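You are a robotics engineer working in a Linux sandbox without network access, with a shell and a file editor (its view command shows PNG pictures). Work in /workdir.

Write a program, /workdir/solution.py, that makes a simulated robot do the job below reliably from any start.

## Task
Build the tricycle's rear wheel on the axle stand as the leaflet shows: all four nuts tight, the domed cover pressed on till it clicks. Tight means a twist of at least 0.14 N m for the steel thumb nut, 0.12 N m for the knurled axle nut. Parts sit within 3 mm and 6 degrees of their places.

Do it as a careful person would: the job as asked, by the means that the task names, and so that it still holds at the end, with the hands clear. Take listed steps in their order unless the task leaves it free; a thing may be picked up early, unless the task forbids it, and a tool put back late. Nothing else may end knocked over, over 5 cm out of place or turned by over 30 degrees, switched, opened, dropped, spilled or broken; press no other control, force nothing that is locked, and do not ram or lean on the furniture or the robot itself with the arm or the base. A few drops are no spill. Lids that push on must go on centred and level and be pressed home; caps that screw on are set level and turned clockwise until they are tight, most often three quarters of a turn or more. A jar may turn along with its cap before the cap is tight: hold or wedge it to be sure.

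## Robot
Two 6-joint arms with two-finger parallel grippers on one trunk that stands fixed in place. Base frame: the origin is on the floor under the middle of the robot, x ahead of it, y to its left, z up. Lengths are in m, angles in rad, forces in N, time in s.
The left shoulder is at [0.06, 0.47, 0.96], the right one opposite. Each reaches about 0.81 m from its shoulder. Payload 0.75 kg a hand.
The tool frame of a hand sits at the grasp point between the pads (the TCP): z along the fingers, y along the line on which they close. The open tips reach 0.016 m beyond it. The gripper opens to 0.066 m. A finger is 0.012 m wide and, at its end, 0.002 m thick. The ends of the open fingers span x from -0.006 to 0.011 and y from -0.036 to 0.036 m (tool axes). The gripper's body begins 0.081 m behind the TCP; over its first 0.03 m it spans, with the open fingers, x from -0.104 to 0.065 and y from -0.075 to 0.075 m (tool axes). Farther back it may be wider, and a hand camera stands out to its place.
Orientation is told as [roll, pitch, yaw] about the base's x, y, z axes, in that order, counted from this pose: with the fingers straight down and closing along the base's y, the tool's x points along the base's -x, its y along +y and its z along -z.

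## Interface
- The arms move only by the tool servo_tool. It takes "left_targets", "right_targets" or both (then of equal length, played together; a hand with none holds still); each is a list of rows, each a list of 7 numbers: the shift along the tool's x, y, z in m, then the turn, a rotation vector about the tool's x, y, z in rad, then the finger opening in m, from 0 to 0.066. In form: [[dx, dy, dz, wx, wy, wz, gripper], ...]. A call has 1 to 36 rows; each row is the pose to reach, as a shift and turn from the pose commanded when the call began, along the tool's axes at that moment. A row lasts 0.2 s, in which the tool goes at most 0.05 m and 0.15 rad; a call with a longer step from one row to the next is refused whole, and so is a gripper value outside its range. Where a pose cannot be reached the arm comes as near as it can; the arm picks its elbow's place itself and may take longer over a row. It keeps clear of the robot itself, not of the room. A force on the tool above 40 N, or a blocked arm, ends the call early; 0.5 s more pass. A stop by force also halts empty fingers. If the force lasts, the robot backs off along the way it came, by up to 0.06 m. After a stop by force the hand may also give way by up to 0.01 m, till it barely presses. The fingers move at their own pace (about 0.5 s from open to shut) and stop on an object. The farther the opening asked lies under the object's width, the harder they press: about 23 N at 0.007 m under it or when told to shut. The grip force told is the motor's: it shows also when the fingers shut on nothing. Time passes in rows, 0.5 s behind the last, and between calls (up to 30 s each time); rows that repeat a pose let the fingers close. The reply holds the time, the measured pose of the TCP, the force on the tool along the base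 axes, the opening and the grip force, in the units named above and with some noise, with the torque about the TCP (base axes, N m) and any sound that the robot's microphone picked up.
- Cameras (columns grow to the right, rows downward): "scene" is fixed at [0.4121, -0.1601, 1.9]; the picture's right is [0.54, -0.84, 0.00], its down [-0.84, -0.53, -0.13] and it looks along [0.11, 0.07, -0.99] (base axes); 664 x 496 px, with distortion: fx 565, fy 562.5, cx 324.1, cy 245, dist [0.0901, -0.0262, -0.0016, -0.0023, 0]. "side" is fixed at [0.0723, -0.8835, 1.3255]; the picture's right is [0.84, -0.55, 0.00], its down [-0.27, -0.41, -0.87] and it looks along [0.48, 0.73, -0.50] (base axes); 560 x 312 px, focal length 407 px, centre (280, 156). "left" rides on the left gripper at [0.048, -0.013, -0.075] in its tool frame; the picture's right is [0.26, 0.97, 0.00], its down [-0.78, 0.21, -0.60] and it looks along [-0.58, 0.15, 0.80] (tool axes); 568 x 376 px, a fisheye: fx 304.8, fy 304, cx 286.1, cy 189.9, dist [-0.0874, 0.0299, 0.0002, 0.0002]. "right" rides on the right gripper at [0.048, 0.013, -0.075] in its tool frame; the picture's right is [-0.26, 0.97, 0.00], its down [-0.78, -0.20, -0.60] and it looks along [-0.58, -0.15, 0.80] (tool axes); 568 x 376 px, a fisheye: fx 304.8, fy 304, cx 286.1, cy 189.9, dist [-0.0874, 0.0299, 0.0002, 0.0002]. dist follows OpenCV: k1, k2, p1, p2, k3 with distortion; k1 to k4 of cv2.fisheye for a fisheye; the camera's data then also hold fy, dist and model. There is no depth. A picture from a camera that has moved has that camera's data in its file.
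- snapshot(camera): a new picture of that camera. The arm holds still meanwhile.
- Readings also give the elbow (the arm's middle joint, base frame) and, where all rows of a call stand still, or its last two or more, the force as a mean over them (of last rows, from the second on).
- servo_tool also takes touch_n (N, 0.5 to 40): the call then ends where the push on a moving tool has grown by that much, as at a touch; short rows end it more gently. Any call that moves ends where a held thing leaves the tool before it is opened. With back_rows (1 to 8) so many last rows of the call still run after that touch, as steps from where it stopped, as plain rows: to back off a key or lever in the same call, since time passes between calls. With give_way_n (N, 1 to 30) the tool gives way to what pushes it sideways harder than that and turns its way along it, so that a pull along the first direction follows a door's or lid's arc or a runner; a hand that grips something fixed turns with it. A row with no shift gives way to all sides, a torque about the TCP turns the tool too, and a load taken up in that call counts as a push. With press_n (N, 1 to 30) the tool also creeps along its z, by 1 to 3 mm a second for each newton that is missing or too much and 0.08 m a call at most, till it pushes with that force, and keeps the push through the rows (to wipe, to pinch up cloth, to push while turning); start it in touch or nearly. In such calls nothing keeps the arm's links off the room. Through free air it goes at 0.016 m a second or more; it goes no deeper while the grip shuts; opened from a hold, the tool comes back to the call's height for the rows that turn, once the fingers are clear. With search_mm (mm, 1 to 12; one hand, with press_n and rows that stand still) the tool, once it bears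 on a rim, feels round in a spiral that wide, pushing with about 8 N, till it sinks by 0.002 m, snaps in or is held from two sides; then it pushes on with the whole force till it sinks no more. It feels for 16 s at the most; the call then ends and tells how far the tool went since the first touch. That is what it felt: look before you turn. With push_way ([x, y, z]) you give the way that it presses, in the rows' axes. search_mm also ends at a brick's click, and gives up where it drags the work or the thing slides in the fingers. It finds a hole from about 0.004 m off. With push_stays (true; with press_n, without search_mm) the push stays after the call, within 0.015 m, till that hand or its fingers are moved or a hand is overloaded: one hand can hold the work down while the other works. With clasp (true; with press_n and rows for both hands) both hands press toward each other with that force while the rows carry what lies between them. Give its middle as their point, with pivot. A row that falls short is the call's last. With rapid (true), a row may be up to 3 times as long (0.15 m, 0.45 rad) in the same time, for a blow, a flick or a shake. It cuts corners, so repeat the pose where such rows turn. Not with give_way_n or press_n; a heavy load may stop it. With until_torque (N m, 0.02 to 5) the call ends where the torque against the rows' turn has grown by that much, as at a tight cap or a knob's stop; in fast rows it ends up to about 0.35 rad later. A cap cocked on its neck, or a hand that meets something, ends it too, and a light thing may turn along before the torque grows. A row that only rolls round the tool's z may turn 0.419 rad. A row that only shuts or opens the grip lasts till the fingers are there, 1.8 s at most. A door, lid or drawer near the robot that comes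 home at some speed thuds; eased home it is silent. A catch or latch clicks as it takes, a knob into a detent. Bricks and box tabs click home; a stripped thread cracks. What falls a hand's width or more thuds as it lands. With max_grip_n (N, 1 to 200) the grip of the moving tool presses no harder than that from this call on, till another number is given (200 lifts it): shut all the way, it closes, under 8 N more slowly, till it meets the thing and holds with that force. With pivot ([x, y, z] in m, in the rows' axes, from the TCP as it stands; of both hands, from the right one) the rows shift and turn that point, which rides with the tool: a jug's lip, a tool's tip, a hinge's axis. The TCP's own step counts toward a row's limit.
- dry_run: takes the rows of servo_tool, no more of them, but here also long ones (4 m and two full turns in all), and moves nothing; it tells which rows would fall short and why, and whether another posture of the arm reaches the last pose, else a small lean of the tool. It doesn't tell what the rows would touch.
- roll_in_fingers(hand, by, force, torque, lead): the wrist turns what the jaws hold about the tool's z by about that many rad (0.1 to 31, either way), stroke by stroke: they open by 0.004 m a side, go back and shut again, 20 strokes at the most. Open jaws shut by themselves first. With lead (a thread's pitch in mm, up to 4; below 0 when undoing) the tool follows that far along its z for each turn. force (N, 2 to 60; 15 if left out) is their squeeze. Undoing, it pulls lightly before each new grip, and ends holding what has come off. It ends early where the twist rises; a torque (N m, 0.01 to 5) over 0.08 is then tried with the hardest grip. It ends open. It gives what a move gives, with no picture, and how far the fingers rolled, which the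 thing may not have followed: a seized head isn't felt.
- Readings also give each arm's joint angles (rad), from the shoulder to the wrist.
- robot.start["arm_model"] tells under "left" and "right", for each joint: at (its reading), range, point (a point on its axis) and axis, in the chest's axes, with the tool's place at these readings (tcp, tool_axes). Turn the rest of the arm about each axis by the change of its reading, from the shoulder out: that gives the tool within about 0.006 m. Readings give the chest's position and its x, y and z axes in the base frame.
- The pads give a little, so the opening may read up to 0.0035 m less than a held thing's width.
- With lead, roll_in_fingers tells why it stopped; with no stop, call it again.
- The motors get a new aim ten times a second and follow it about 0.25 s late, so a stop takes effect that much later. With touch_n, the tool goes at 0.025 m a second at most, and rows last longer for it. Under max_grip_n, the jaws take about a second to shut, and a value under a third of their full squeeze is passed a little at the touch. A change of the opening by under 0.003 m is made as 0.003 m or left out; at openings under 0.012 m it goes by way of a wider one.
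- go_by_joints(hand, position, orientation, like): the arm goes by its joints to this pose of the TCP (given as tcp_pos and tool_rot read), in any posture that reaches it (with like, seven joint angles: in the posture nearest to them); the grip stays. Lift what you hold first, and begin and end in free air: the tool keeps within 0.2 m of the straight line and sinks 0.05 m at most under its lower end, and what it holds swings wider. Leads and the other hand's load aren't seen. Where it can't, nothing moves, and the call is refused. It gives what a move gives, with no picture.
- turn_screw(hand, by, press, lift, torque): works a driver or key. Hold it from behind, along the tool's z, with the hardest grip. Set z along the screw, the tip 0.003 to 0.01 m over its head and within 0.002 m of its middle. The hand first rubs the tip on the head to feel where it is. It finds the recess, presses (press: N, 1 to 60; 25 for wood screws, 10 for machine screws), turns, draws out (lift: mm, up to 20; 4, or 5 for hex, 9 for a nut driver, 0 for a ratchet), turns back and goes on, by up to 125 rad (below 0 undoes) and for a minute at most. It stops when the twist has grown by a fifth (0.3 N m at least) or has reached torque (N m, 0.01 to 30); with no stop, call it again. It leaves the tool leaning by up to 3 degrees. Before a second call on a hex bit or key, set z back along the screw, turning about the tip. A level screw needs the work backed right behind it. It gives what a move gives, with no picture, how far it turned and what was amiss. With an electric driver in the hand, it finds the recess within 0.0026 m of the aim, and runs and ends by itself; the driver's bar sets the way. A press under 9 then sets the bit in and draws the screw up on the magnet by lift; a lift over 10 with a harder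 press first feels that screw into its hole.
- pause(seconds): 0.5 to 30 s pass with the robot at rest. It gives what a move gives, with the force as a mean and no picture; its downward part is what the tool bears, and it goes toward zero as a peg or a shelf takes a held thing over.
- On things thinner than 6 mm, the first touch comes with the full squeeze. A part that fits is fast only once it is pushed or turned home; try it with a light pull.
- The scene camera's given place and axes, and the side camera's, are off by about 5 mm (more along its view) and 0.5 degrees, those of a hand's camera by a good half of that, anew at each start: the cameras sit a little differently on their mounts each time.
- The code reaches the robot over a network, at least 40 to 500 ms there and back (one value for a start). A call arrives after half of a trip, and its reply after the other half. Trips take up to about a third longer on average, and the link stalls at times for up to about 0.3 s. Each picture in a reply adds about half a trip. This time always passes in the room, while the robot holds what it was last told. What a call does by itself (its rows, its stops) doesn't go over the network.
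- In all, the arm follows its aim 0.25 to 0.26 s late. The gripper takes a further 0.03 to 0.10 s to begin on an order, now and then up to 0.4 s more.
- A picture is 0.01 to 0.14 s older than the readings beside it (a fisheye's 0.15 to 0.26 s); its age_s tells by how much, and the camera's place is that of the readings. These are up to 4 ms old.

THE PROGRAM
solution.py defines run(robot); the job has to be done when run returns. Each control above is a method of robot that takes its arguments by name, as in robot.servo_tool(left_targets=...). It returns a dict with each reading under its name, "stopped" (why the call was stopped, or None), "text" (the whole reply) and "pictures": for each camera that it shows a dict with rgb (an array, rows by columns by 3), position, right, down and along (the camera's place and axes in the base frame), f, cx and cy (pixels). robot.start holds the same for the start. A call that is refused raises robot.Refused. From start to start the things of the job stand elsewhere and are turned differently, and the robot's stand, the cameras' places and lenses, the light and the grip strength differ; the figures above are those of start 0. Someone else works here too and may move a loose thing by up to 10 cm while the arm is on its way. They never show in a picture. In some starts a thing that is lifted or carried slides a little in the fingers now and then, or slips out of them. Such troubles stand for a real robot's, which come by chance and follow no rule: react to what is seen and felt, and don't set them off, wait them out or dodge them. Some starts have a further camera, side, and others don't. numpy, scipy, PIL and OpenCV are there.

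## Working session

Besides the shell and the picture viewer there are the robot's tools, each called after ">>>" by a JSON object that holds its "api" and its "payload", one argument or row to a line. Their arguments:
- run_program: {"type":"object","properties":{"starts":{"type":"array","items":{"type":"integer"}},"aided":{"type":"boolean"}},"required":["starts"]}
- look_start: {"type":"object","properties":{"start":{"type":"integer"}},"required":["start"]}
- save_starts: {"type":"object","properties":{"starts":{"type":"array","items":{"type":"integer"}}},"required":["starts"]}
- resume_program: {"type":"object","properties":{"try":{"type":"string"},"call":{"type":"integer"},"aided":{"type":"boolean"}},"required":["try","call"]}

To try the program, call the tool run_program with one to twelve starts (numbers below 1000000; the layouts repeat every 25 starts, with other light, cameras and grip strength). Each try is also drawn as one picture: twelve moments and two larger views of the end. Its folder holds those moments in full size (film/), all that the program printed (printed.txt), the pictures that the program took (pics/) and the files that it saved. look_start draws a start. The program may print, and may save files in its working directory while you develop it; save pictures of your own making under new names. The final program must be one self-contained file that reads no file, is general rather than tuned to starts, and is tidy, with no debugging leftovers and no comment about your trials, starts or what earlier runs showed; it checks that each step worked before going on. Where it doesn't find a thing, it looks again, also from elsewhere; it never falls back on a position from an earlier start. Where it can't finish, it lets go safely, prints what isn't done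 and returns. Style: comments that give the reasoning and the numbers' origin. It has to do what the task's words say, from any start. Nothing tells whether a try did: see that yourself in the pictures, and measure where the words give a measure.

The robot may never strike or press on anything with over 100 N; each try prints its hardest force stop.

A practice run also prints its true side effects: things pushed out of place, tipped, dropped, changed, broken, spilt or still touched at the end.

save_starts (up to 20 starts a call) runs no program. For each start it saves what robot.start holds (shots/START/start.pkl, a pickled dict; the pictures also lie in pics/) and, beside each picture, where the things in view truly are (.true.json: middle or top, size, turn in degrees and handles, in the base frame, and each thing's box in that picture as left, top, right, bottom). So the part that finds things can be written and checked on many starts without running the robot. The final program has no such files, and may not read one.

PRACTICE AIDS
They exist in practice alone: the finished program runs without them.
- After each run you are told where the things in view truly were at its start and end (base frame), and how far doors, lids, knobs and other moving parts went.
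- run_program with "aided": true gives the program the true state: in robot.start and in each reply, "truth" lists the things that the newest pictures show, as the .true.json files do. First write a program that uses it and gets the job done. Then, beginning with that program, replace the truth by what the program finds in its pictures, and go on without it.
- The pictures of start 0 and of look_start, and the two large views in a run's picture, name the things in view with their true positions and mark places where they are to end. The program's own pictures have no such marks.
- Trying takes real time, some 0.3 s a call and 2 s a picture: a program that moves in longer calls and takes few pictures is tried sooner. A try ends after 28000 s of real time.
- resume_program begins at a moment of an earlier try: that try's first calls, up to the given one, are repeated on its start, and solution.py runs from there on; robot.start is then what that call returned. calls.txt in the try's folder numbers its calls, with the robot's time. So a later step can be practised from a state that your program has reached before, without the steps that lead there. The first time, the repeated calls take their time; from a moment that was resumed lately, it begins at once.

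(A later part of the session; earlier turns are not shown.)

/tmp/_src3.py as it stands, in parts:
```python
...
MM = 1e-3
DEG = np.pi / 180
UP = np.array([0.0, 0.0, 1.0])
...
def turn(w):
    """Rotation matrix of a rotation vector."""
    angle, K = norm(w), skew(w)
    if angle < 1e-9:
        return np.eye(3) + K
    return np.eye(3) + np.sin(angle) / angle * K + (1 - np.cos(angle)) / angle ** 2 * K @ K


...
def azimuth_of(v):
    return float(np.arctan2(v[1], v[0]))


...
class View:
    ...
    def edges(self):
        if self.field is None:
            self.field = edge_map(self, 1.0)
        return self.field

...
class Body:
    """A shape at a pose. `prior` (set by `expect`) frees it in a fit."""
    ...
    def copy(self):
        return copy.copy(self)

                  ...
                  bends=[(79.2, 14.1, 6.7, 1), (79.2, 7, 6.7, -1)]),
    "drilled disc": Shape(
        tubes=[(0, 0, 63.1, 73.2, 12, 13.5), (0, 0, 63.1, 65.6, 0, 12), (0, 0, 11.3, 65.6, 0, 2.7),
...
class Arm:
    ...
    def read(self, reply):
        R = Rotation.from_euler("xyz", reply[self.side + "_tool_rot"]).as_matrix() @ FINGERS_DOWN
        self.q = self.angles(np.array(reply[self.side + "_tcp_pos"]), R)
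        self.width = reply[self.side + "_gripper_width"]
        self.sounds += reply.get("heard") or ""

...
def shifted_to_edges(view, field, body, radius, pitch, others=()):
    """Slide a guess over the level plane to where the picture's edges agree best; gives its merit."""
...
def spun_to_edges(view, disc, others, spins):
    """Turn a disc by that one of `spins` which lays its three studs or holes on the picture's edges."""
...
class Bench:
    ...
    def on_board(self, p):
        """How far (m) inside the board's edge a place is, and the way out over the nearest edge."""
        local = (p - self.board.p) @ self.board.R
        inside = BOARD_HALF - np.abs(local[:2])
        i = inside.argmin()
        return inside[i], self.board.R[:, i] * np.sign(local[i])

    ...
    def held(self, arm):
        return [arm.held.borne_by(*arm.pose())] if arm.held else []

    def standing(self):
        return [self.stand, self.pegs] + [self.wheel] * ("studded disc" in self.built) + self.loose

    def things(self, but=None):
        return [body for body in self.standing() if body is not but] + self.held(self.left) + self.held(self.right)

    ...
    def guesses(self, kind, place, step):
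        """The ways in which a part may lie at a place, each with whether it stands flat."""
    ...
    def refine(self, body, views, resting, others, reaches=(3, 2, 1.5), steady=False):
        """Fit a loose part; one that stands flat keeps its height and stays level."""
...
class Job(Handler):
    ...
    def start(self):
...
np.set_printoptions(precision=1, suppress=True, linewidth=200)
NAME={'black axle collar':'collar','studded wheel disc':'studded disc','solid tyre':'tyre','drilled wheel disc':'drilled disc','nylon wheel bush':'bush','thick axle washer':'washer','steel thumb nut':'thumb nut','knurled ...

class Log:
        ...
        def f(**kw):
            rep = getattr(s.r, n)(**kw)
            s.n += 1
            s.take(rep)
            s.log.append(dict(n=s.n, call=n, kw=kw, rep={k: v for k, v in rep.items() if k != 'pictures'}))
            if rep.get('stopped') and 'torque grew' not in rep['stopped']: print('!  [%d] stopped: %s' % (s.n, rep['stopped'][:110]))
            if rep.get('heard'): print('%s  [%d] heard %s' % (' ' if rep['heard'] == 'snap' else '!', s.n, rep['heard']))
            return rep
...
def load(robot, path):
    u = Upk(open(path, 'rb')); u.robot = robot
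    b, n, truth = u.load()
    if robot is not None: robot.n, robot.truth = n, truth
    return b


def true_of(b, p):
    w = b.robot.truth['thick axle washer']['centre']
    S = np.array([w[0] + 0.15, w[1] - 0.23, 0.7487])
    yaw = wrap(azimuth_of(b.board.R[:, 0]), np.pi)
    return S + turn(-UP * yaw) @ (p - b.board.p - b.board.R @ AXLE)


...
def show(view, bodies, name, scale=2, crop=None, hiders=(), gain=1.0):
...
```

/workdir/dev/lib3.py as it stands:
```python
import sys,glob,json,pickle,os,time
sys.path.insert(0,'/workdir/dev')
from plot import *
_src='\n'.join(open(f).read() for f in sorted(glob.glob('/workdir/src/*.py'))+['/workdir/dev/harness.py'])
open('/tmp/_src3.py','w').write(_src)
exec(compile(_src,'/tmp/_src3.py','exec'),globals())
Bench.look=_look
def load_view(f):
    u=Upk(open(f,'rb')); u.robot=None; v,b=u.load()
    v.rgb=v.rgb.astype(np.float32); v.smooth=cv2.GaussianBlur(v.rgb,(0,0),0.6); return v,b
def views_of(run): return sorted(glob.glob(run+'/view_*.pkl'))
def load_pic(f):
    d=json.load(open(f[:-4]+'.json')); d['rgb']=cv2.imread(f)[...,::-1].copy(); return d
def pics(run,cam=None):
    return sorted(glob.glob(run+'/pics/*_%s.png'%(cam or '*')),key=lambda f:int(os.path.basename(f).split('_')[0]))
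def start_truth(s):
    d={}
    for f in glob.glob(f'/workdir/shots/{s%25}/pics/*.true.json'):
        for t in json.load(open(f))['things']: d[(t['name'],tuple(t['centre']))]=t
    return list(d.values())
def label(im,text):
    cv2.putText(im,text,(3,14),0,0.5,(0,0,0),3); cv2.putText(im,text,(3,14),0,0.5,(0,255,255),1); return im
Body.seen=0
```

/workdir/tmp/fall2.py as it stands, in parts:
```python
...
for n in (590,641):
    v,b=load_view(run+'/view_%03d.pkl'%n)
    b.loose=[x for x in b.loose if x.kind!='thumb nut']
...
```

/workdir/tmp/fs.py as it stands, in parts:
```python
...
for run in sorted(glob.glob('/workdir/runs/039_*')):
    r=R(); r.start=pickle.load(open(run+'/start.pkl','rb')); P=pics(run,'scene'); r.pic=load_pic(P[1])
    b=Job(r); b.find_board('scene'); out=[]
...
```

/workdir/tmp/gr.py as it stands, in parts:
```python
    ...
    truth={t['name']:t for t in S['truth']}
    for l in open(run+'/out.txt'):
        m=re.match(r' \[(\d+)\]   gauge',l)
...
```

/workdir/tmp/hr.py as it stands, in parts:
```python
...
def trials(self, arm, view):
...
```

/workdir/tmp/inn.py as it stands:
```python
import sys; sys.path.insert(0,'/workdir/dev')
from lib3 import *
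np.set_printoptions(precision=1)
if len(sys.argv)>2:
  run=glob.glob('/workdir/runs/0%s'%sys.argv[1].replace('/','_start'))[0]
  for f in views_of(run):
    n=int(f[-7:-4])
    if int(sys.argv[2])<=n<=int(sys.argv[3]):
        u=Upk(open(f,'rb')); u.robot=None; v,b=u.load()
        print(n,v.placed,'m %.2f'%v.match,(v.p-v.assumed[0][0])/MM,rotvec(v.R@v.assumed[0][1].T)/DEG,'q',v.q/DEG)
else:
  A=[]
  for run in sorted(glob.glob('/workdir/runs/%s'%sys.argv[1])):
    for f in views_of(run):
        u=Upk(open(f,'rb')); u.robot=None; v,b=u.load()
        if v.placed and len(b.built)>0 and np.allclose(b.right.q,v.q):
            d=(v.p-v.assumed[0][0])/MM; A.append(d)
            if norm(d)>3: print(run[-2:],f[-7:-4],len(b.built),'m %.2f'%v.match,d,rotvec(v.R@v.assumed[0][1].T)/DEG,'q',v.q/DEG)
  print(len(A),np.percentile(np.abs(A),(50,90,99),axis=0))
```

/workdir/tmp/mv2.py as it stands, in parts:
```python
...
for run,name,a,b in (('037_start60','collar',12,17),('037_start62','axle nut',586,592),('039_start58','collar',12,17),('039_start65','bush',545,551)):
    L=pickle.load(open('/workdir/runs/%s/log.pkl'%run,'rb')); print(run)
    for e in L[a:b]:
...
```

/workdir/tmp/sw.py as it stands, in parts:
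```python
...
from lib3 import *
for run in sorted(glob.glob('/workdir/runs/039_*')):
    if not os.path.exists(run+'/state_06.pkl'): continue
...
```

View /workdir/tmp/p.png

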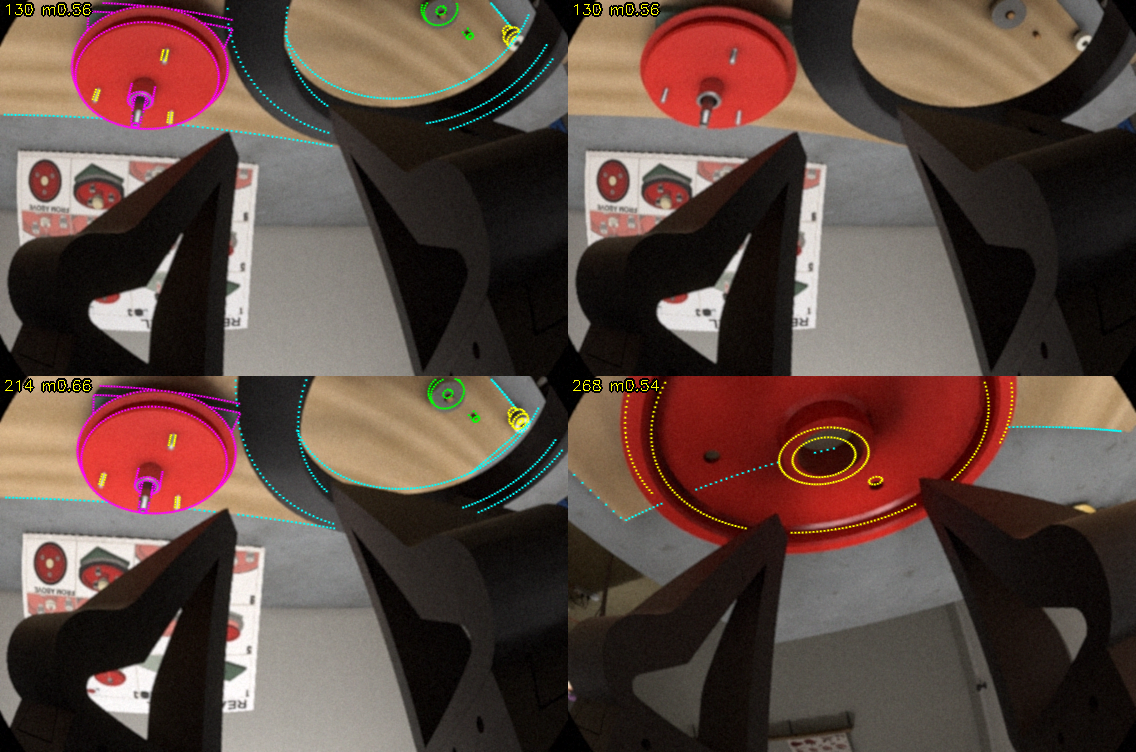

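```bash
cd /workdir/tmp; cat > ho.py <<'EOF'
import sys,re; sys.path.insert(0,'/workdir/dev')
from lib3 import *
ims=[]
for run in sorted(glob.glob('/workdir/runs/039_*')+glob.glob('/workdir/runs/041_*')):
    L={e['n']:e for e in pickle.load(open(run+'/log.pkl','rb'))}
    for m in re.finditer(r'\[(\d+)\] pick tyre right.*az 38',open(run+'/out.txt').read()):
        n=int(m[1]); f=[f for f in views_of(run) if int(f[-7:-4])>n][0]; v,b=load_view(f)
        if not b.left.held: continue
        part,=b.held(b.left); trials=[part.copy(),part.copy()]; others=b.standing()
        shifted_to_edges(v,v.edges(),trials[1],9*MM,1*MM,others)
        for t,reach in zip(trials,(6,4)): b.refine(t,[v],False,others,(reach,4,3,2,1.5))
        b.robot=type('R',(),dict(truth=S)) if 0 else None
        T=[t for t in L[int(f[-7:-4])]['rep']['truth'] if t['name']=='solid tyre']; W=[t for t in pickle.load(open(run+'/start.pkl','rb'))['truth'] if t['name']=='thick axle washer'][0]
        b.robot=type('R',(),dict(truth={'thick axle washer':W}))
        e=lambda x:(true_of(b,x.middle)-T[0]['centre'])/MM
        print(run[-3:],f[-7:-4],'v%.2f'%v.match,'prior',e(part),' | '.join('m %.2f/%.2f n %d %s t%.0f'%(t.match,t.all_round,t.seen,e(t),t.tilt/DEG) for t in trials))
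EOF
python3 ho.py
```

```text
t53 139 v0.83 prior [-0.2  4.5 -0.3] m 0.40/0.26 n 269 [3.7 4.6 1.7] t4 | m 0.83/0.76 n 257 [-0.   0.7  1.3] t0
t57 110 v0.89 prior [ 1.8 -0.5 -1.9] m 0.88/0.86 n 152 [-0.6 -0.3  0.2] t0 | m 0.89/0.86 n 151 [-0.6 -0.3  0.2] t0
t58 116 v0.80 prior [ 0.9 -1.1 -1.1] m 0.79/0.74 n 259 [-0.9 -0.1  0.2] t1 | m 0.80/0.75 n 259 [-0.8 -0.1  0.2] t1
t63 130 v0.82 prior [-1.   0.5 -2.4] m 0.82/0.78 n 207 [-0.  -0.2 -0.2] t0 | m 0.82/0.78 n 208 [ 0.2 -0.1 -0.4] t0
t64 119 v0.82 prior [0.6 1.4 0.2] m 0.82/0.79 n 219 [-0.3 -0.   0.7] t0 | m 0.82/0.78 n 221 [-0.5 -0.1  0.8] t0
t65 121 v0.80 prior [-0.9 -0.4 -1. ] m 0.70/0.58 n 219 [1.9 0.7 1.1] t1 | m 0.80/0.73 n 221 [ 1.3 -0.1  1.2] t0
t69 114 v0.82 prior [ 0.3 -0.9 -0.4] m 0.82/0.78 n 272 [-0.8 -1.4  0.6] t0 | m 0.82/0.78 n 272 [-0.8 -1.4  0.6] t0
t71 115 v0.80 prior [ 1.7 -0.9 -1. ] m 0.80/0.74 n 275 [-0.1 -1.7  0.2] t0 | m 0.80/0.73 n 276 [-0.1 -1.7  0.2] t0
t73 118 v0.68 prior [-1.6  0.3 -2.3] m 0.75/0.67 n 280 [-0.6 -2.5  1.5] t0 | m 0.68/0.51 n 277 [-0.9 -3.9  1.4] t0
t86 123 v0.84 prior [ 0.   1.1 -0.9] m 0.84/0.81 n 219 [-0.1 -0.2  0.7] t1 | m 0.84/0.82 n 219 [-0.1 -0.2  0.6] t1
100 121 v0.23 prior [-1.1  1.  -3.1] m 0.10/0.06 n 231 [-4.4 -0.1 -4. ] t3 | m 0.23/0.12 n 237 [ 2.8  4.1 -2.4] t3
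100 133 v0.66 prior [-0.9 -0.9 -0.9] m 0.37/0.22 n 234 [1.  0.3 0.5] t2 | m 0.66/0.57 n 225 [-0.2 -0.5  2.7] t0
101 115 v0.87 prior [ 0.6 -2.1 -0.5] m 0.88/0.86 n 181 [-0.3 -0.6  0.1] t0 | m 0.87/0.84 n 182 [-0.4 -0.7  0.2] t0
105 118 v0.80 prior [-1.1  1.1 -0.3] m 0.80/0.73 n 225 [-0.7 -0.5  0.3] t0 | m 0.80/0.73 n 227 [-0.6 -0.5  0.3] t0
106 113 v0.82 prior [-0.7  0.5 -1.4] m 0.82/0.76 n 260 [0.3 0.2 0. ] t0 | m 0.82/0.76 n 260 [0.3 0.2 0. ] t0
109 115 v0.83 prior [-1.2  0.9 -2. ] m 0.82/0.77 n 291 [0.3 0.5 0.3] t1 | m 0.83/0.77 n 291 [0.4 0.6 0.2] t1
110 119 v0.88 prior [ 0.2 -1.2  0.3] m 0.79/0.68 n 188 [-1.  -2.   1.2] t0 | m 0.88/0.86 n 189 [-1.  -1.6  0.7] t0
113 117 v0.87 prior [ 0.4 -0.3 -1. ] m 0.87/0.85 n 211 [-0.1 -0.1  0.4] t0 | m 0.87/0.86 n 211 [ 0.  -0.1  0.4] t0
114 130 v0.29 prior [-1.3  1.  -1.1] m 0.13/0.11 n 239 [-3.7 -1.8 -1.2] t3 | m 0.29/0.19 n 249 [ 4.3  4.7 -0.6] t3
114 142 v0.28 prior [-1.3  0.3  1.4] m 0.20/0.13 n 208 [ 1.  -0.1  2.9] t2 | m 0.28/0.21 n 204 [3.  2.5 1.3] t3
114 154 v0.29 prior [0.1 1.  1.5] m 0.14/0.08 n 235 [1.4 1.1 1. ] t1 | m 0.29/0.24 n 215 [2.9 1.2 0.5] t4
114 166 v0.28 prior [0.2 0.2 0.8] m 0.37/0.22 n 212 [3.  0.5 2.2] t1 | m 0.28/0.21 n 206 [2.5 1.3 1.1] t2
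114 178 v0.26 prior [-0.3 -0.1  1.3] m 0.15/0.10 n 223 [-3.3 -1.3  0.7] t2 | m 0.26/0.18 n 213 [ 2.6  1.4 -0.1] t3
114 190 v0.13 prior [0.1 1.5 1.3] m 0.14/0.09 n 219 [-4.6 -0.4  0.9] t3 | m 0.13/0.08 n 221 [5.8 0.8 0.7] t2
114 202 v0.27 prior [-0.5  2.   1. ] m 0.16/0.09 n 235 [1.  2.1 0.7] t1 | m 0.27/0.22 n 216 [ 3.8  3.9 -0.2] t3
114 214 v0.34 prior [ 0.9 -0.2  1.7] m 0.40/0.23 n 210 [3.6 1.1 2. ] t1 | m 0.34/0.20 n 203 [3.2 0.7 1.6] t2
117 114 v0.80 prior [ 0.9  0.2 -1. ] m 0.80/0.75 n 255 [-1.  -0.5  0.2] t0 | m 0.80/0.76 n 254 [-1.  -0.5  0.3] t0
120 130 v0.80 prior [-0.5  0.7  0.2] m 0.80/0.75 n 268 [-0.2 -1.1  0.6] t0 | m 0.80/0.74 n 266 [-0.2 -1.1  0.6] t0
124 115 v0.82 prior [ 0.4 -0.6 -2. ] m 0.82/0.77 n 268 [-0.3 -0.  -0.2] t0 | m 0.82/0.76 n 269 [-0.3  0.  -0.2] t0
```

```bash
cd /workdir; sed -n '1,/state 02/p' runs/041_start114/out.txt | cut -c1-170; python3 tmp/inn.py 41/114 0 270 | cut -c1-120
```

```text
 [14] survey: missing []
   thumb nut err [-1.5 -1.7 -0.3] tilt 0/0 m 0.75
   axle nut err [-1.5  1.7  0.3] tilt 28/30 m 0.79
== state 00 at call 14, t=33, cpu=19
 [16] pick collar left at [-113.6  439.2   -8.3] tilt 0 slant 20 az 40 seat ease 0.00
 [22]   closed 20.9 of 21.4 33.1 moved [-0.6  0.5 -0.3]
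 [24]   hold m 0.75/0.70 n 106 shift [-0.2 -0.2 -0.4] turn [-0.8 -0.9 -0. ] w 20.9 est-true [ 0.3 -0.9 -0.6] z 24.3 tilt 0 yaw -47.0
 [24] set down left
 [26]   hold m 0.68/0.60 n 106 shift [-0.3  0.1  0. ] turn [ 0.9  0.2 -0. ] w 20.9 est-true [-3.   1.6  0.6] z 14.3 tilt 2 yaw -127.0
 [34] pick collar right at [-156.1  142.9    0.1] tilt 0 slant 35 az 40 seat ease 0.45
      settle 6 [ 1.7 -0.   2.9] [ 0.1 -0.5 -0. ]
 [44]   closed 20.5 of 21.4 32.7 moved [-0.6  2.9 -0.3]
 [46]   hold m 0.76/0.71 n 119 shift [-2.3 -0.2  2.5] turn [ 0.6 -1.2 -0. ] w 20.5 est-true [-1.   0.6  3.8] z 30.3 tilt 0 yaw -129.0
 [46] put on collar ease 0.38 
 [48] stand shifted [1.2 0.3 0. ] match 0.67/0.86
 [48]   hold m 0.77/0.72 n 120 shift [-0.3  0.1  0.1] turn [-0.   0.2  0. ] w 20.5 est-true [ 1.3 -0.4  0. ] z 99.3 tilt 2 yaw -139.0
      settle 5 [ 2.  -2.   4.1] [-0.2 -0.5 -0.6]
 [54]   hold m 0.78/0.74 n 120 shift [-0.1 -0.   0.1] turn [-0.3 -0.1  0. ] w 20.5 est-true [ 1.6 -0.3  0.4] z 103.3 tilt 1 yaw -139.0
 [57]   hold m 0.75/0.71 n 120 shift [-0.1 -0.1  0.1] turn [-0.1  0.1  0. ] w 20.5 est-true [ 0.9  0.1 -0. ] z 96.3 tilt 1 yaw -138.0
 [57]   line_up [ 0.4  0.7 96.3] tilt [-0.1  0.1  0.2]
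 [66]   slide_on [ 0.2  2.1 24.5] tilt [0.1 0.3 0.1]
 [67] stand shifted [-1.1  1.9  0. ] match 0.68/0.70
 [67]   hold m 0.54/0.47 n 96 shift [-1.9  0.3  0.8] turn [-0.5  3.8  0. ] w 20.1 est-true [-1.2  0.7  0. ] z 24.3 tilt 5 yaw -148.0
 [71]   gauge m 0.69/0.67 n 118 [-0.5  0.  24.5] tilt 0.6 est-true [0.5 1.  0.2] z 24.3 tilt 0 yaw -148.0
== state 01 at call 71, t=133, cpu=25
   real 5 min
 [73] pick studded disc right at [  34.8 -195.4    0.3] tilt 1 slant 35 az -11 seat ease 0.58
 [83]   closed 21.3 of 21.6 33.0 moved [-0.1 -0.2  0. ]
 [85]   hold m 0.58/0.52 n 314 shift [-0.8  0.1  0.7] turn [-0.4 -1.1  0.9] w 21.3 est-true [-1.   1.8  0.9] z 27.3 tilt 0 yaw -89.0
 [85] put on studded disc ease 0.54 
 [87]   hold m 0.54/0.49 n 313 shift [-0.1  0.  -0.1] turn [-0.   0.5  0.1] w 21.3 est-true [1.3 0.5 0.3] z 102.3 tilt 1 yaw -48.0
 [92]   hold m 0.55/0.51 n 316 shift [-0.1  0.1  0.1] turn [0.1 0.  0.4] w 21.3 est-true [1.2 0.9 0.8] z 98.3 tilt 1 yaw -49.0
 [98]   hold m 0.56/0.52 n 316 shift [ 0.1 -0.  -0. ] turn [ 0.1 -0.1 -0.2] w 21.3 est-true [1.  0.2 0.1] z 94.3 tilt 0 yaw -49.0
 [98]   line_up [-0.4 -0.7 95.4] tilt [ 0. -0. -0.]
 [104]   slide_on [ 0.3  0.4 36.7] tilt [ 0.1 -0.   0.3]
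 [105] stand shifted [2.8 0.9 0. ] match 0.64/0.60
 [105]   hold m 0.56/0.52 n 284 shift [ 0.1 -0.1  0. ] turn [-0.3 -0.6  0.3] w 21.3 est-true [1.2 1.4 0.3] z 36.3 tilt 0 yaw -48.0
 [109]   gauge m 0.71/0.64 n 288 [-1.  -0.1 36.1] tilt 0.3 est-true [ 1.7  1.4 -0.2] z 36.3 tilt 0 yaw -48.0
== state 02 at call 109, t=189, cpu=29
5 True m 0.61 [  0.7 -11.7   2.7] [-1.7  1.1 -2.6] q [41.9 40.8 59.9 -0.5 76.9 13.6]
7 True m 0.78 [ 3.7  1.5 -2.3] [-0.6 -0.1  0. ] q [25.  36.5 64.4  1.5 85.7  4.7]
9 True m 0.77 [-2.1  0.5  0.5] [-0.  -0.1  0. ] q [ 3.  25.9 80.1  1.2 80.3 -2.4]
12 True m 0.67 [-0.6 -9.3 -2.9] [1.4 0.5 1.2] q [-44.4  45.7  51.3   0.8  80.5 -14.5]
14 True m 0.81 [ 1.6 -1.  -0.9] [ 0.1  0.1 -0.1] q [-26.1  37.5  62.2  -1.7  87.8  -4.6]
16 True m 0.81 [-0.6  0.4 -0.1] [-0. -0.  0.] q [-14.   53.8  66.5  -1.2  67.1  -0.4]
18 True m 0.68 [-0.3  0.6  0.9] [-0.  -0.  -0.1] q [-23.4  45.4  85.2  26.1  42.2 -80.9]
24 True m 0.53 [0.3 0.  0.2] [-0. -0.  0.] q [-23.4  45.5  84.8  25.7  43.  -80.9]
26 True m 0.79 [ 0.9 -0.6 -0.5] [ 0.2 -0.  -0. ] q [-46.5  60.6  56.4   2.7  43.3  -7.4]
34 True m 0.66 [ 0.7  0.7 -0.9] [ 0.  0. -0.] q [51.8 66.5 37.2 -4.3 60.8 15.8]
36 True m 0.48 [ 2.9  0.5 -1.4] [ 0.4 -0.3 -0.6] q [ 52.7  64.4  51.1 -15.1  29.2  21.6]
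46 True m 0.54 [-0.4  0.2 -0.1] [ 0.  -0.1  0.1] q [ 52.8  64.   51.8 -14.6  29.4  20.8]
48 True m 0.67 [-0.2 -0.9 -0.9] [-0.4 -0.2 -0.1] q [32.7 63.8 37.9 -2.  43.5  0.9]
54 True m 0.74 [-0.2 -0.3 -0.1] [-0.1  0.   0. ] q [32.9 64.5 36.3 -2.3 43.1  1.5]
57 True m 0.77 [-0.2  0.4 -0.4] [0.1 0.1 0.1] q [32.8 65.1 36.3 -1.  42.8  0.3]
67 True m 0.68 [-0.   0.1  0.4] [-0.1 -0.1 -0. ] q [32.9 71.2 38.3 -1.3 34.8  1. ]
71 True m 0.74 [ 0.1  0.  -0.3] [-0.1 -0.  -0. ] q [32.8 68.4 36.6 -1.1 39.5  1.1]
73 True m 0.59 [-2.2  0.6  1.4] [0.9 0.4 0.5] q [14.5 68.4 24.4  2.1 83.6  0.2]
75 True m 0.62 [ 1.7 -0.4  0.5] [-0.5  0.  -0.2] q [ 21.4  59.9  55.4 -30.1  36.7  49.3]
85 True m 0.76 [-0.1  0.3 -0.4] [ 0. -0.  0.] q [ 21.3  60.2  56.2 -28.8  36.1  48.6]
87 True m 0.63 [ 1.2 -0.1 -0.2] [-0.2 -0.1 -0. ] q [32.9 63.2 34.4 -1.  47.8  0.8]
92 True m 0.60 [ 0.1 -0.1 -0.3] [-0.1 -0.  -0. ] q [32.9 62.9 36.4 -1.5 45.3  1.5]
98 True m 0.63 [ 0.2 -0.1  0.1] [-0. -0. -0.] q [33.  63.  36.9 -1.7 44.7  1.9]
105 True m 0.64 [ 0.3  0.2 -0.1] [-0.  0. -0.] q [33.  67.3 40.  -1.8 37.3  2.1]
109 True m 0.56 [ 0.3  0.3 -0.1] [ 0.   0.1 -0. ] q [33.  64.5 38.3 -1.7 40.2  1.6]
112 True m 0.87 [-0.1  0.8 -0.1] [ 0.1 -0.1  0. ] q [-26.4  62.5  36.6   1.2  65.   -6.5]
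114 True m 0.81 [0.1 1.4 0.1] [0.1 0.  0.1] q [-26.5  64.7  46.7  23.5  45.4 -48.7]
124 True m 0.71 [-0.  -0.1 -0. ] [-0.  0. -0.] q [-26.4  65.3  46.8  22.8  44.7 -47.8]
126 True m 0.53 [ 0.7 -0.7  0.3] [-0.  -0.  -0.1] q [-41.8  45.6  63.6   1.9  39.6  -3.9]
128 True m 0.52 [ 0.3 -0.5  0. ] [ 0. -0. -0.] q [-41.6  45.5  63.6   1.6  39.3  -3.7]
130 True m 0.56 [1.5 0.8 4.8] [0.1 0.4 0.3] q [43.8 45.5 56.7 -3.2 45.4  4.5]
138 True m 0.53 [ 0.1 -0.2  0.3] [ 0. -0. -0.] q [-41.6  45.3  63.6   1.6  39.9  -3.9]
140 True m 0.55 [-0.1 -0.3  0.6] [-0. -0.  0.] q [-41.5  45.4  63.5   0.7  39.   -3. ]
142 True m 0.66 [ 0.1 -1.2 -0.4] [0.  0.1 0.1] q [43.7 45.4 57.4 -4.3 45.9  5.2]
150 True m 0.58 [ 0.2 -0.2  0.2] [-0.  0.  0.] q [-41.4  45.2  64.1   1.   39.2  -3.5]
152 True m 0.58 [ 0.1 -0.   0.1] [-0.  0.  0.] q [-41.4  45.5  63.7   1.3  39.2  -3.5]
154 True m 0.64 [ 0.1 -0.2 -0.2] [-0.  0.  0.] q [44.  45.7 57.6 -3.7 44.4  5.3]
162 True m 0.57 [-0.  -0.   0.1] [0. 0. 0.] q [-41.6  45.6  63.4   1.2  39.   -3.7]
164 True m 0.59 [-0.1  0.  -0. ] [ 0.  0. -0.] q [-41.1  45.1  64.7   0.1  37.7  -2.9]
166 True m 0.65 [-0.1 -0.  -0.1] [-0.  0.  0.] q [43.9 46.  57.  -3.8 45.4  5.6]
174 True m 0.59 [ 0.1 -0.   0.1] [0. 0. 0.] q [-41.4  45.1  64.4   0.6  38.   -3.3]
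176 True m 0.58 [ 0.1 -0.   0.1] [0. 0. 0.] q [-41.5  45.1  65.4   0.5  36.9  -3.3]
178 True m 0.66 [ 0.1  0.  -0. ] [-0.  0.  0.] q [44.  45.7 57.8 -3.7 44.6  5.7]
186 True m 0.59 [0.1 0.1 0.1] [-0.  0.  0.] q [-41.3  45.2  64.6   0.6  37.6  -3.3]
188 True m 0.59 [-0.1 -0.1 -0.2] [ 0.  0. -0.] q [-41.3  45.2  65.1   0.7  36.9  -3.3]
190 True m 0.65 [ 0.  -0.2  0. ] [-0.  0. -0.] q [43.9 45.8 57.7 -4.1 44.2  5.8]
198 True m 0.59 [0.  0.1 0.2] [ 0.  0. -0.] q [-41.4  44.7  65.3   0.5  37.2  -3.2]
200 True m 0.60 [0.3 0.  0.2] [-0.  0.  0.] q [-41.4  44.9  65.3   0.8  36.5  -3.4]
202 True m 0.64 [-0.  0.  0.] [-0. -0.  0.] q [44.  45.5 57.8 -3.9 44.2  5.3]
210 True m 0.61 [ 0. -0.  0.] [0. 0. 0.] q [-41.4  44.9  65.    0.6  36.9  -3.6]
212 True m 0.61 [ 0.6 -1.4  0.5] [-0.1  0.7 -0. ] q [-41.4  44.4  66.4   0.7  35.1  -3.2]
214 True m 0.66 [-0.1  0.2  0. ] [-0.  0.  0.] q [43.7 45.5 57.5 -3.6 45.4  5.4]
223 True m 0.55 [-0.3 -0.  -0.5] [-0.  0.  0.] q [43.6 48.5 59.6 -3.5 40.9  5.2]
225 True m 0.35 [ 1.5  0.3 -0.5] [ 0.1 -0.2  0. ] q [ 20.4  55.5  70.6 -37.9  43.2  83.4]
232 True m 0.52 [-1.8 -2.1 -0.7] [ 0.1 -0.2 -0.2] q [16.4 58.5 41.1 -0.4 75.3 21.4]
234 True m 0.74 [-0.4  0.7 -0.5] [-0. -0.  0.] q [11.2 55.9 60.7 -8.9 43.1 24. ]
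240 True m 0.60 [-0.1 -0.1 -0.1] [ 0.  0. -0.] q [11.1 56.5 61.1 -9.5 42.9 25.1]
242 True m 0.66 [ 0.3  0.5 -1. ] [-0.3  0.   0. ] q [ 30.9  66.9  26.  -12.3  68.9  37. ]
248 True m 0.59 [ 0.2  0.4 -0.4] [-0.1  0.  -0. ] q [ 30.7  68.5  32.4 -12.6  60.9  39.8]
253 True m 0.60 [ 0.2  0.  -0.3] [-0.  0. -0.] q [ 31.   68.8  32.2 -13.   60.6  41.7]
257 True m 0.62 [ 0.1  0.1 -0.1] [-0. -0. -0.] q [ 30.9  68.5  33.2 -13.1  60.1  41.5]
260 True m 0.56 [-0.1 -0.1 -0.1] [-0. -0. -0.] q [ 30.8  69.2  33.5 -12.9  59.1  41.2]
264 True m 0.62 [ 0.1 -0.  -0. ] [-0. -0. -0.] q [ 30.6  66.5  31.4 -12.3  62.9  40.2]
266 True m 0.52 [ 0.4 -1.1  0.4] [-0.2  0.  -0.1] q [-3.3 45.4 67.5  1.4 73.4 -4.7]
268 True m 0.54 [ 0.9 -0.1 -0.4] [-0.1 -0.1 -0.1] q [ 10.9  49.3  79.4 -37.6  53.9 115.3]
```

```bash
cd /workdir/tmp; cat > ho2.py <<'EOF'
import sys,re; sys.path.insert(0,'/workdir/dev')
from lib3 import *
for name,ns in (('100',(121,133)),('114',(130,142,166,214))):
    run='/workdir/runs/041_start'+name
    L={e['n']:e for e in pickle.load(open(run+'/log.pkl','rb'))}
    W=[t for t in pickle.load(open(run+'/start.pkl','rb'))['truth'] if t['name']=='thick axle washer'][0]
    for n in ns:
        v,b=load_view(run+'/view_%03d.pkl'%n)
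        b.robot=type('R',(),dict(truth={'thick axle washer':W}))
        part,=b.held(b.left); others=b.standing()
        T=[t for t in L[n]['rep']['truth'] if t['name']=='solid tyre']
        e=lambda x:(true_of(b,x.middle)-T[0]['centre'])/MM
        out=[]
        for z in (-6,-3,0,3,6,9):
            t=part.copy(); t.p=t.p+UP*z*MM
            s=shifted_to_edges(v,v.edges(),t,9*MM,1*MM,others)
            b.refine(t,[v],False,others,(4,3,2,1.5)); out.append('%d: s%.1f m %.2f %s'%(z,s,t.match,e(t)))
        print(name,n,' | '.join(out))
run='/workdir/runs/041_start114'
for n in (266,268):
    v,b=load_view(run+'/view_%03d.pkl'%n); part=[x for x in b.loose if x.kind=='drilled disc'][0]
    print(n,(part.p-b.axle)/MM,part.tilt/DEG,part.resting,b.on_board(part.middle))
    others=b.things(part)
    for g,resting in b.guesses('drilled disc',part.middle,0.3):
        g.R=g.R@turn(UP*azimuth_of(part.R[:,0]))
        s=shifted_to_edges(v,v.edges(),g,12*MM,1.5*MM,others); t0=g.tilt; b.refine(g,[v],resting,others,(4,3,2,1.5))
        print('   ',resting,'%.0f -> %.1f s %.1f m %.2f/%.2f n %d'%(t0/DEG,g.tilt/DEG,s,g.match,g.all_round,g.seen),(g.p-b.axle)/MM)
EOF
python3 ho2.py
```

```text
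100 121 -6: s1.1 m 0.16 [ 6.8  3.  -7.8] | -3: s2.2 m 0.32 [ 4.1  2.8 -3.7] | 0: s3.4 m 0.26 [ 2.8  3.6 -2.7] | 3: s4.7 m 0.79 [1.5 1.4 1.2] | 6: s4.2 m 0.79 [1.3 1.2 1.4] | 9: s2.5 m 0.47 [-3.7 -2.8  5.4]
100 133 -6: s1.4 m 0.23 [ 7.5  6.9 -5.8] | -3: s2.7 m 0.25 [ 5.4  3.8 -3.9] | 0: s3.3 m 0.43 [ 4.3 -0.1  1.2] | 3: s4.7 m 0.78 [0.7 0.7 2.5] | 6: s3.6 m 0.71 [-0.1 -0.   2.9] | 9: s2.2 m 0.44 [-6.9 -6.8  6.1]
114 130 -6: s1.3 m 0.31 [-6.8 -6.2 -6.8] | -3: s2.1 m 0.35 [ 4.2  1.6 -1.5] | 0: s2.9 m 0.30 [ 2.   1.8 -0.8] | 3: s3.7 m 0.79 [2.5 1.5 4.1] | 6: s5.0 m 0.81 [2.2 1.3 4.2] | 9: s3.8 m 0.81 [2.  1.3 4.3]
114 142 -6: s1.2 m 0.13 [ 2.8 -2.2 -4. ] | -3: s2.2 m 0.18 [6.2 0.3 0.2] | 0: s2.8 m 0.32 [2.1 1.2 0.9] | 3: s4.2 m 0.84 [2.4 0.9 4.8] | 6: s4.2 m 0.85 [2.3 0.8 4.8] | 9: s2.4 m 0.40 [-5.6 -6.9  8. ]
114 166 -6: s1.2 m 0.20 [ 7.7  2.3 -4. ] | -3: s2.3 m 0.14 [6.8 0.  0.3] | 0: s2.9 m 0.28 [3.3 2.4 0.3] | 3: s4.4 m 0.81 [2.7 0.7 4.6] | 6: s4.3 m 0.82 [2.5 0.5 4.7] | 9: s2.6 m 0.66 [ 0.3 -1.9  5.4]
114 214 -6: s1.4 m 0.30 [ 8.9  5.7 -3.8] | -3: s2.5 m 0.35 [ 7.3  2.5 -1.6] | 0: s3.4 m 0.28 [3.5 1.9 0.8] | 3: s4.7 m 0.82 [3.  1.  4.6] | 6: s3.6 m 0.81 [2.5 0.7 4.8] | 9: s2.3 m 0.26 [-2.4 -2.3 13.3]
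266 [ -94.6 -378.1    1. ] 0.29926633669914315 True (np.float64(0.01327867109467673), array([-0., -1.,  0.]))
    True 0 -> 0.4 s 7.0 m 0.46/0.34 n 461 [ -94.1 -377.5    0.6]
    False 7 -> 6.9 s 5.5 m 0.30/0.28 n 458 [ -94.9 -377.1    1. ]
    False 4 -> 4.2 s 4.7 m 0.38/0.35 n 456 [ -94.4 -375.8   -1. ]
268 [ -94.2 -380.5   -1.4] 5.4539809622019915 False (np.float64(0.010176134170321982), array([-0., -1.,  0.]))
    True 0 -> 0.2 s 3.3 m 0.32/0.29 n 353 [ -94.5 -379.     0.3]
    False 7 -> 5.5 s 3.3 m 0.37/0.32 n 354 [ -92.6 -375.4    0.5]
    False 4 -> 3.8 s 3.5 m 0.33/0.20 n 355 [ -95.8 -379.1   -3.3]
```

```bash
cd /workdir/tmp; cat > ho3.py <<'EOF'
import sys,re; sys.path.insert(0,'/workdir/dev')
from lib3 import *
run='/workdir/runs/041_start114'; ims=[]
for n in (266,268):
    v,b=load_view(run+'/view_%03d.pkl'%n); part=[x for x in b.loose if x.kind=='drilled disc'][0]
    others=b.things(part); best=None
    for z in (-6,-3,0,3,6):
        g=Body(part.kind,np.r_[part.p[:2],b.board.p[2]+z*MM],turn(UP*azimuth_of(part.R[:,0])))
        s=shifted_to_edges(v,v.edges(),g,12*MM,1.*MM,others); spun_to_edges(v,g,others,np.arange(-60,60,1.5)*DEG); b.refine(g,[v],False,others,(4,3,2,1.5),steady=True)
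        print('   ',z,'%.1f s %.1f m %.2f/%.2f n %d'%(g.tilt/DEG,s,g.match,g.all_round,g.seen),(g.p-b.axle)/MM)
        if best is None or g.match>best.match: best=g
    ims.append(show(v,[best,b.board],None,1,gain=1.4))
cv2.imwrite('p.png',np.hstack(ims))
EOF
python3 ho3.py
```

```text
    -6 0.0 s 4.8 m 0.30/0.20 n 452 [ -98.1 -377.    -5.5]
    -3 0.2 s 5.2 m 0.33/0.24 n 463 [ -94.7 -377.2   -4.8]
    0 0.3 s 7.3 m 0.60/0.57 n 458 [ -95.3 -377.2    2.9]
    3 0.2 s 8.2 m 0.61/0.58 n 456 [ -95.3 -377.1    3.2]
    6 0.2 s 7.3 m 0.48/0.37 n 453 [ -96.9 -376.4    6.1]
    -6 0.5 s 3.4 m 0.26/0.23 n 346 [ -92.8 -387.9   -5.4]
    -3 0.2 s 2.9 m 0.24/0.14 n 352 [ -96.2 -379.1   -2.9]
    0 0.2 s 3.3 m 0.32/0.28 n 352 [ -94.6 -379.     0.2]
    3 0.5 s 3.7 m 0.66/0.60 n 352 [ -92.5 -376.6    1.8]
    6 0.1 s 2.4 m 0.19/0.15 n 354 [ -96.3 -372.1    6.1]
```

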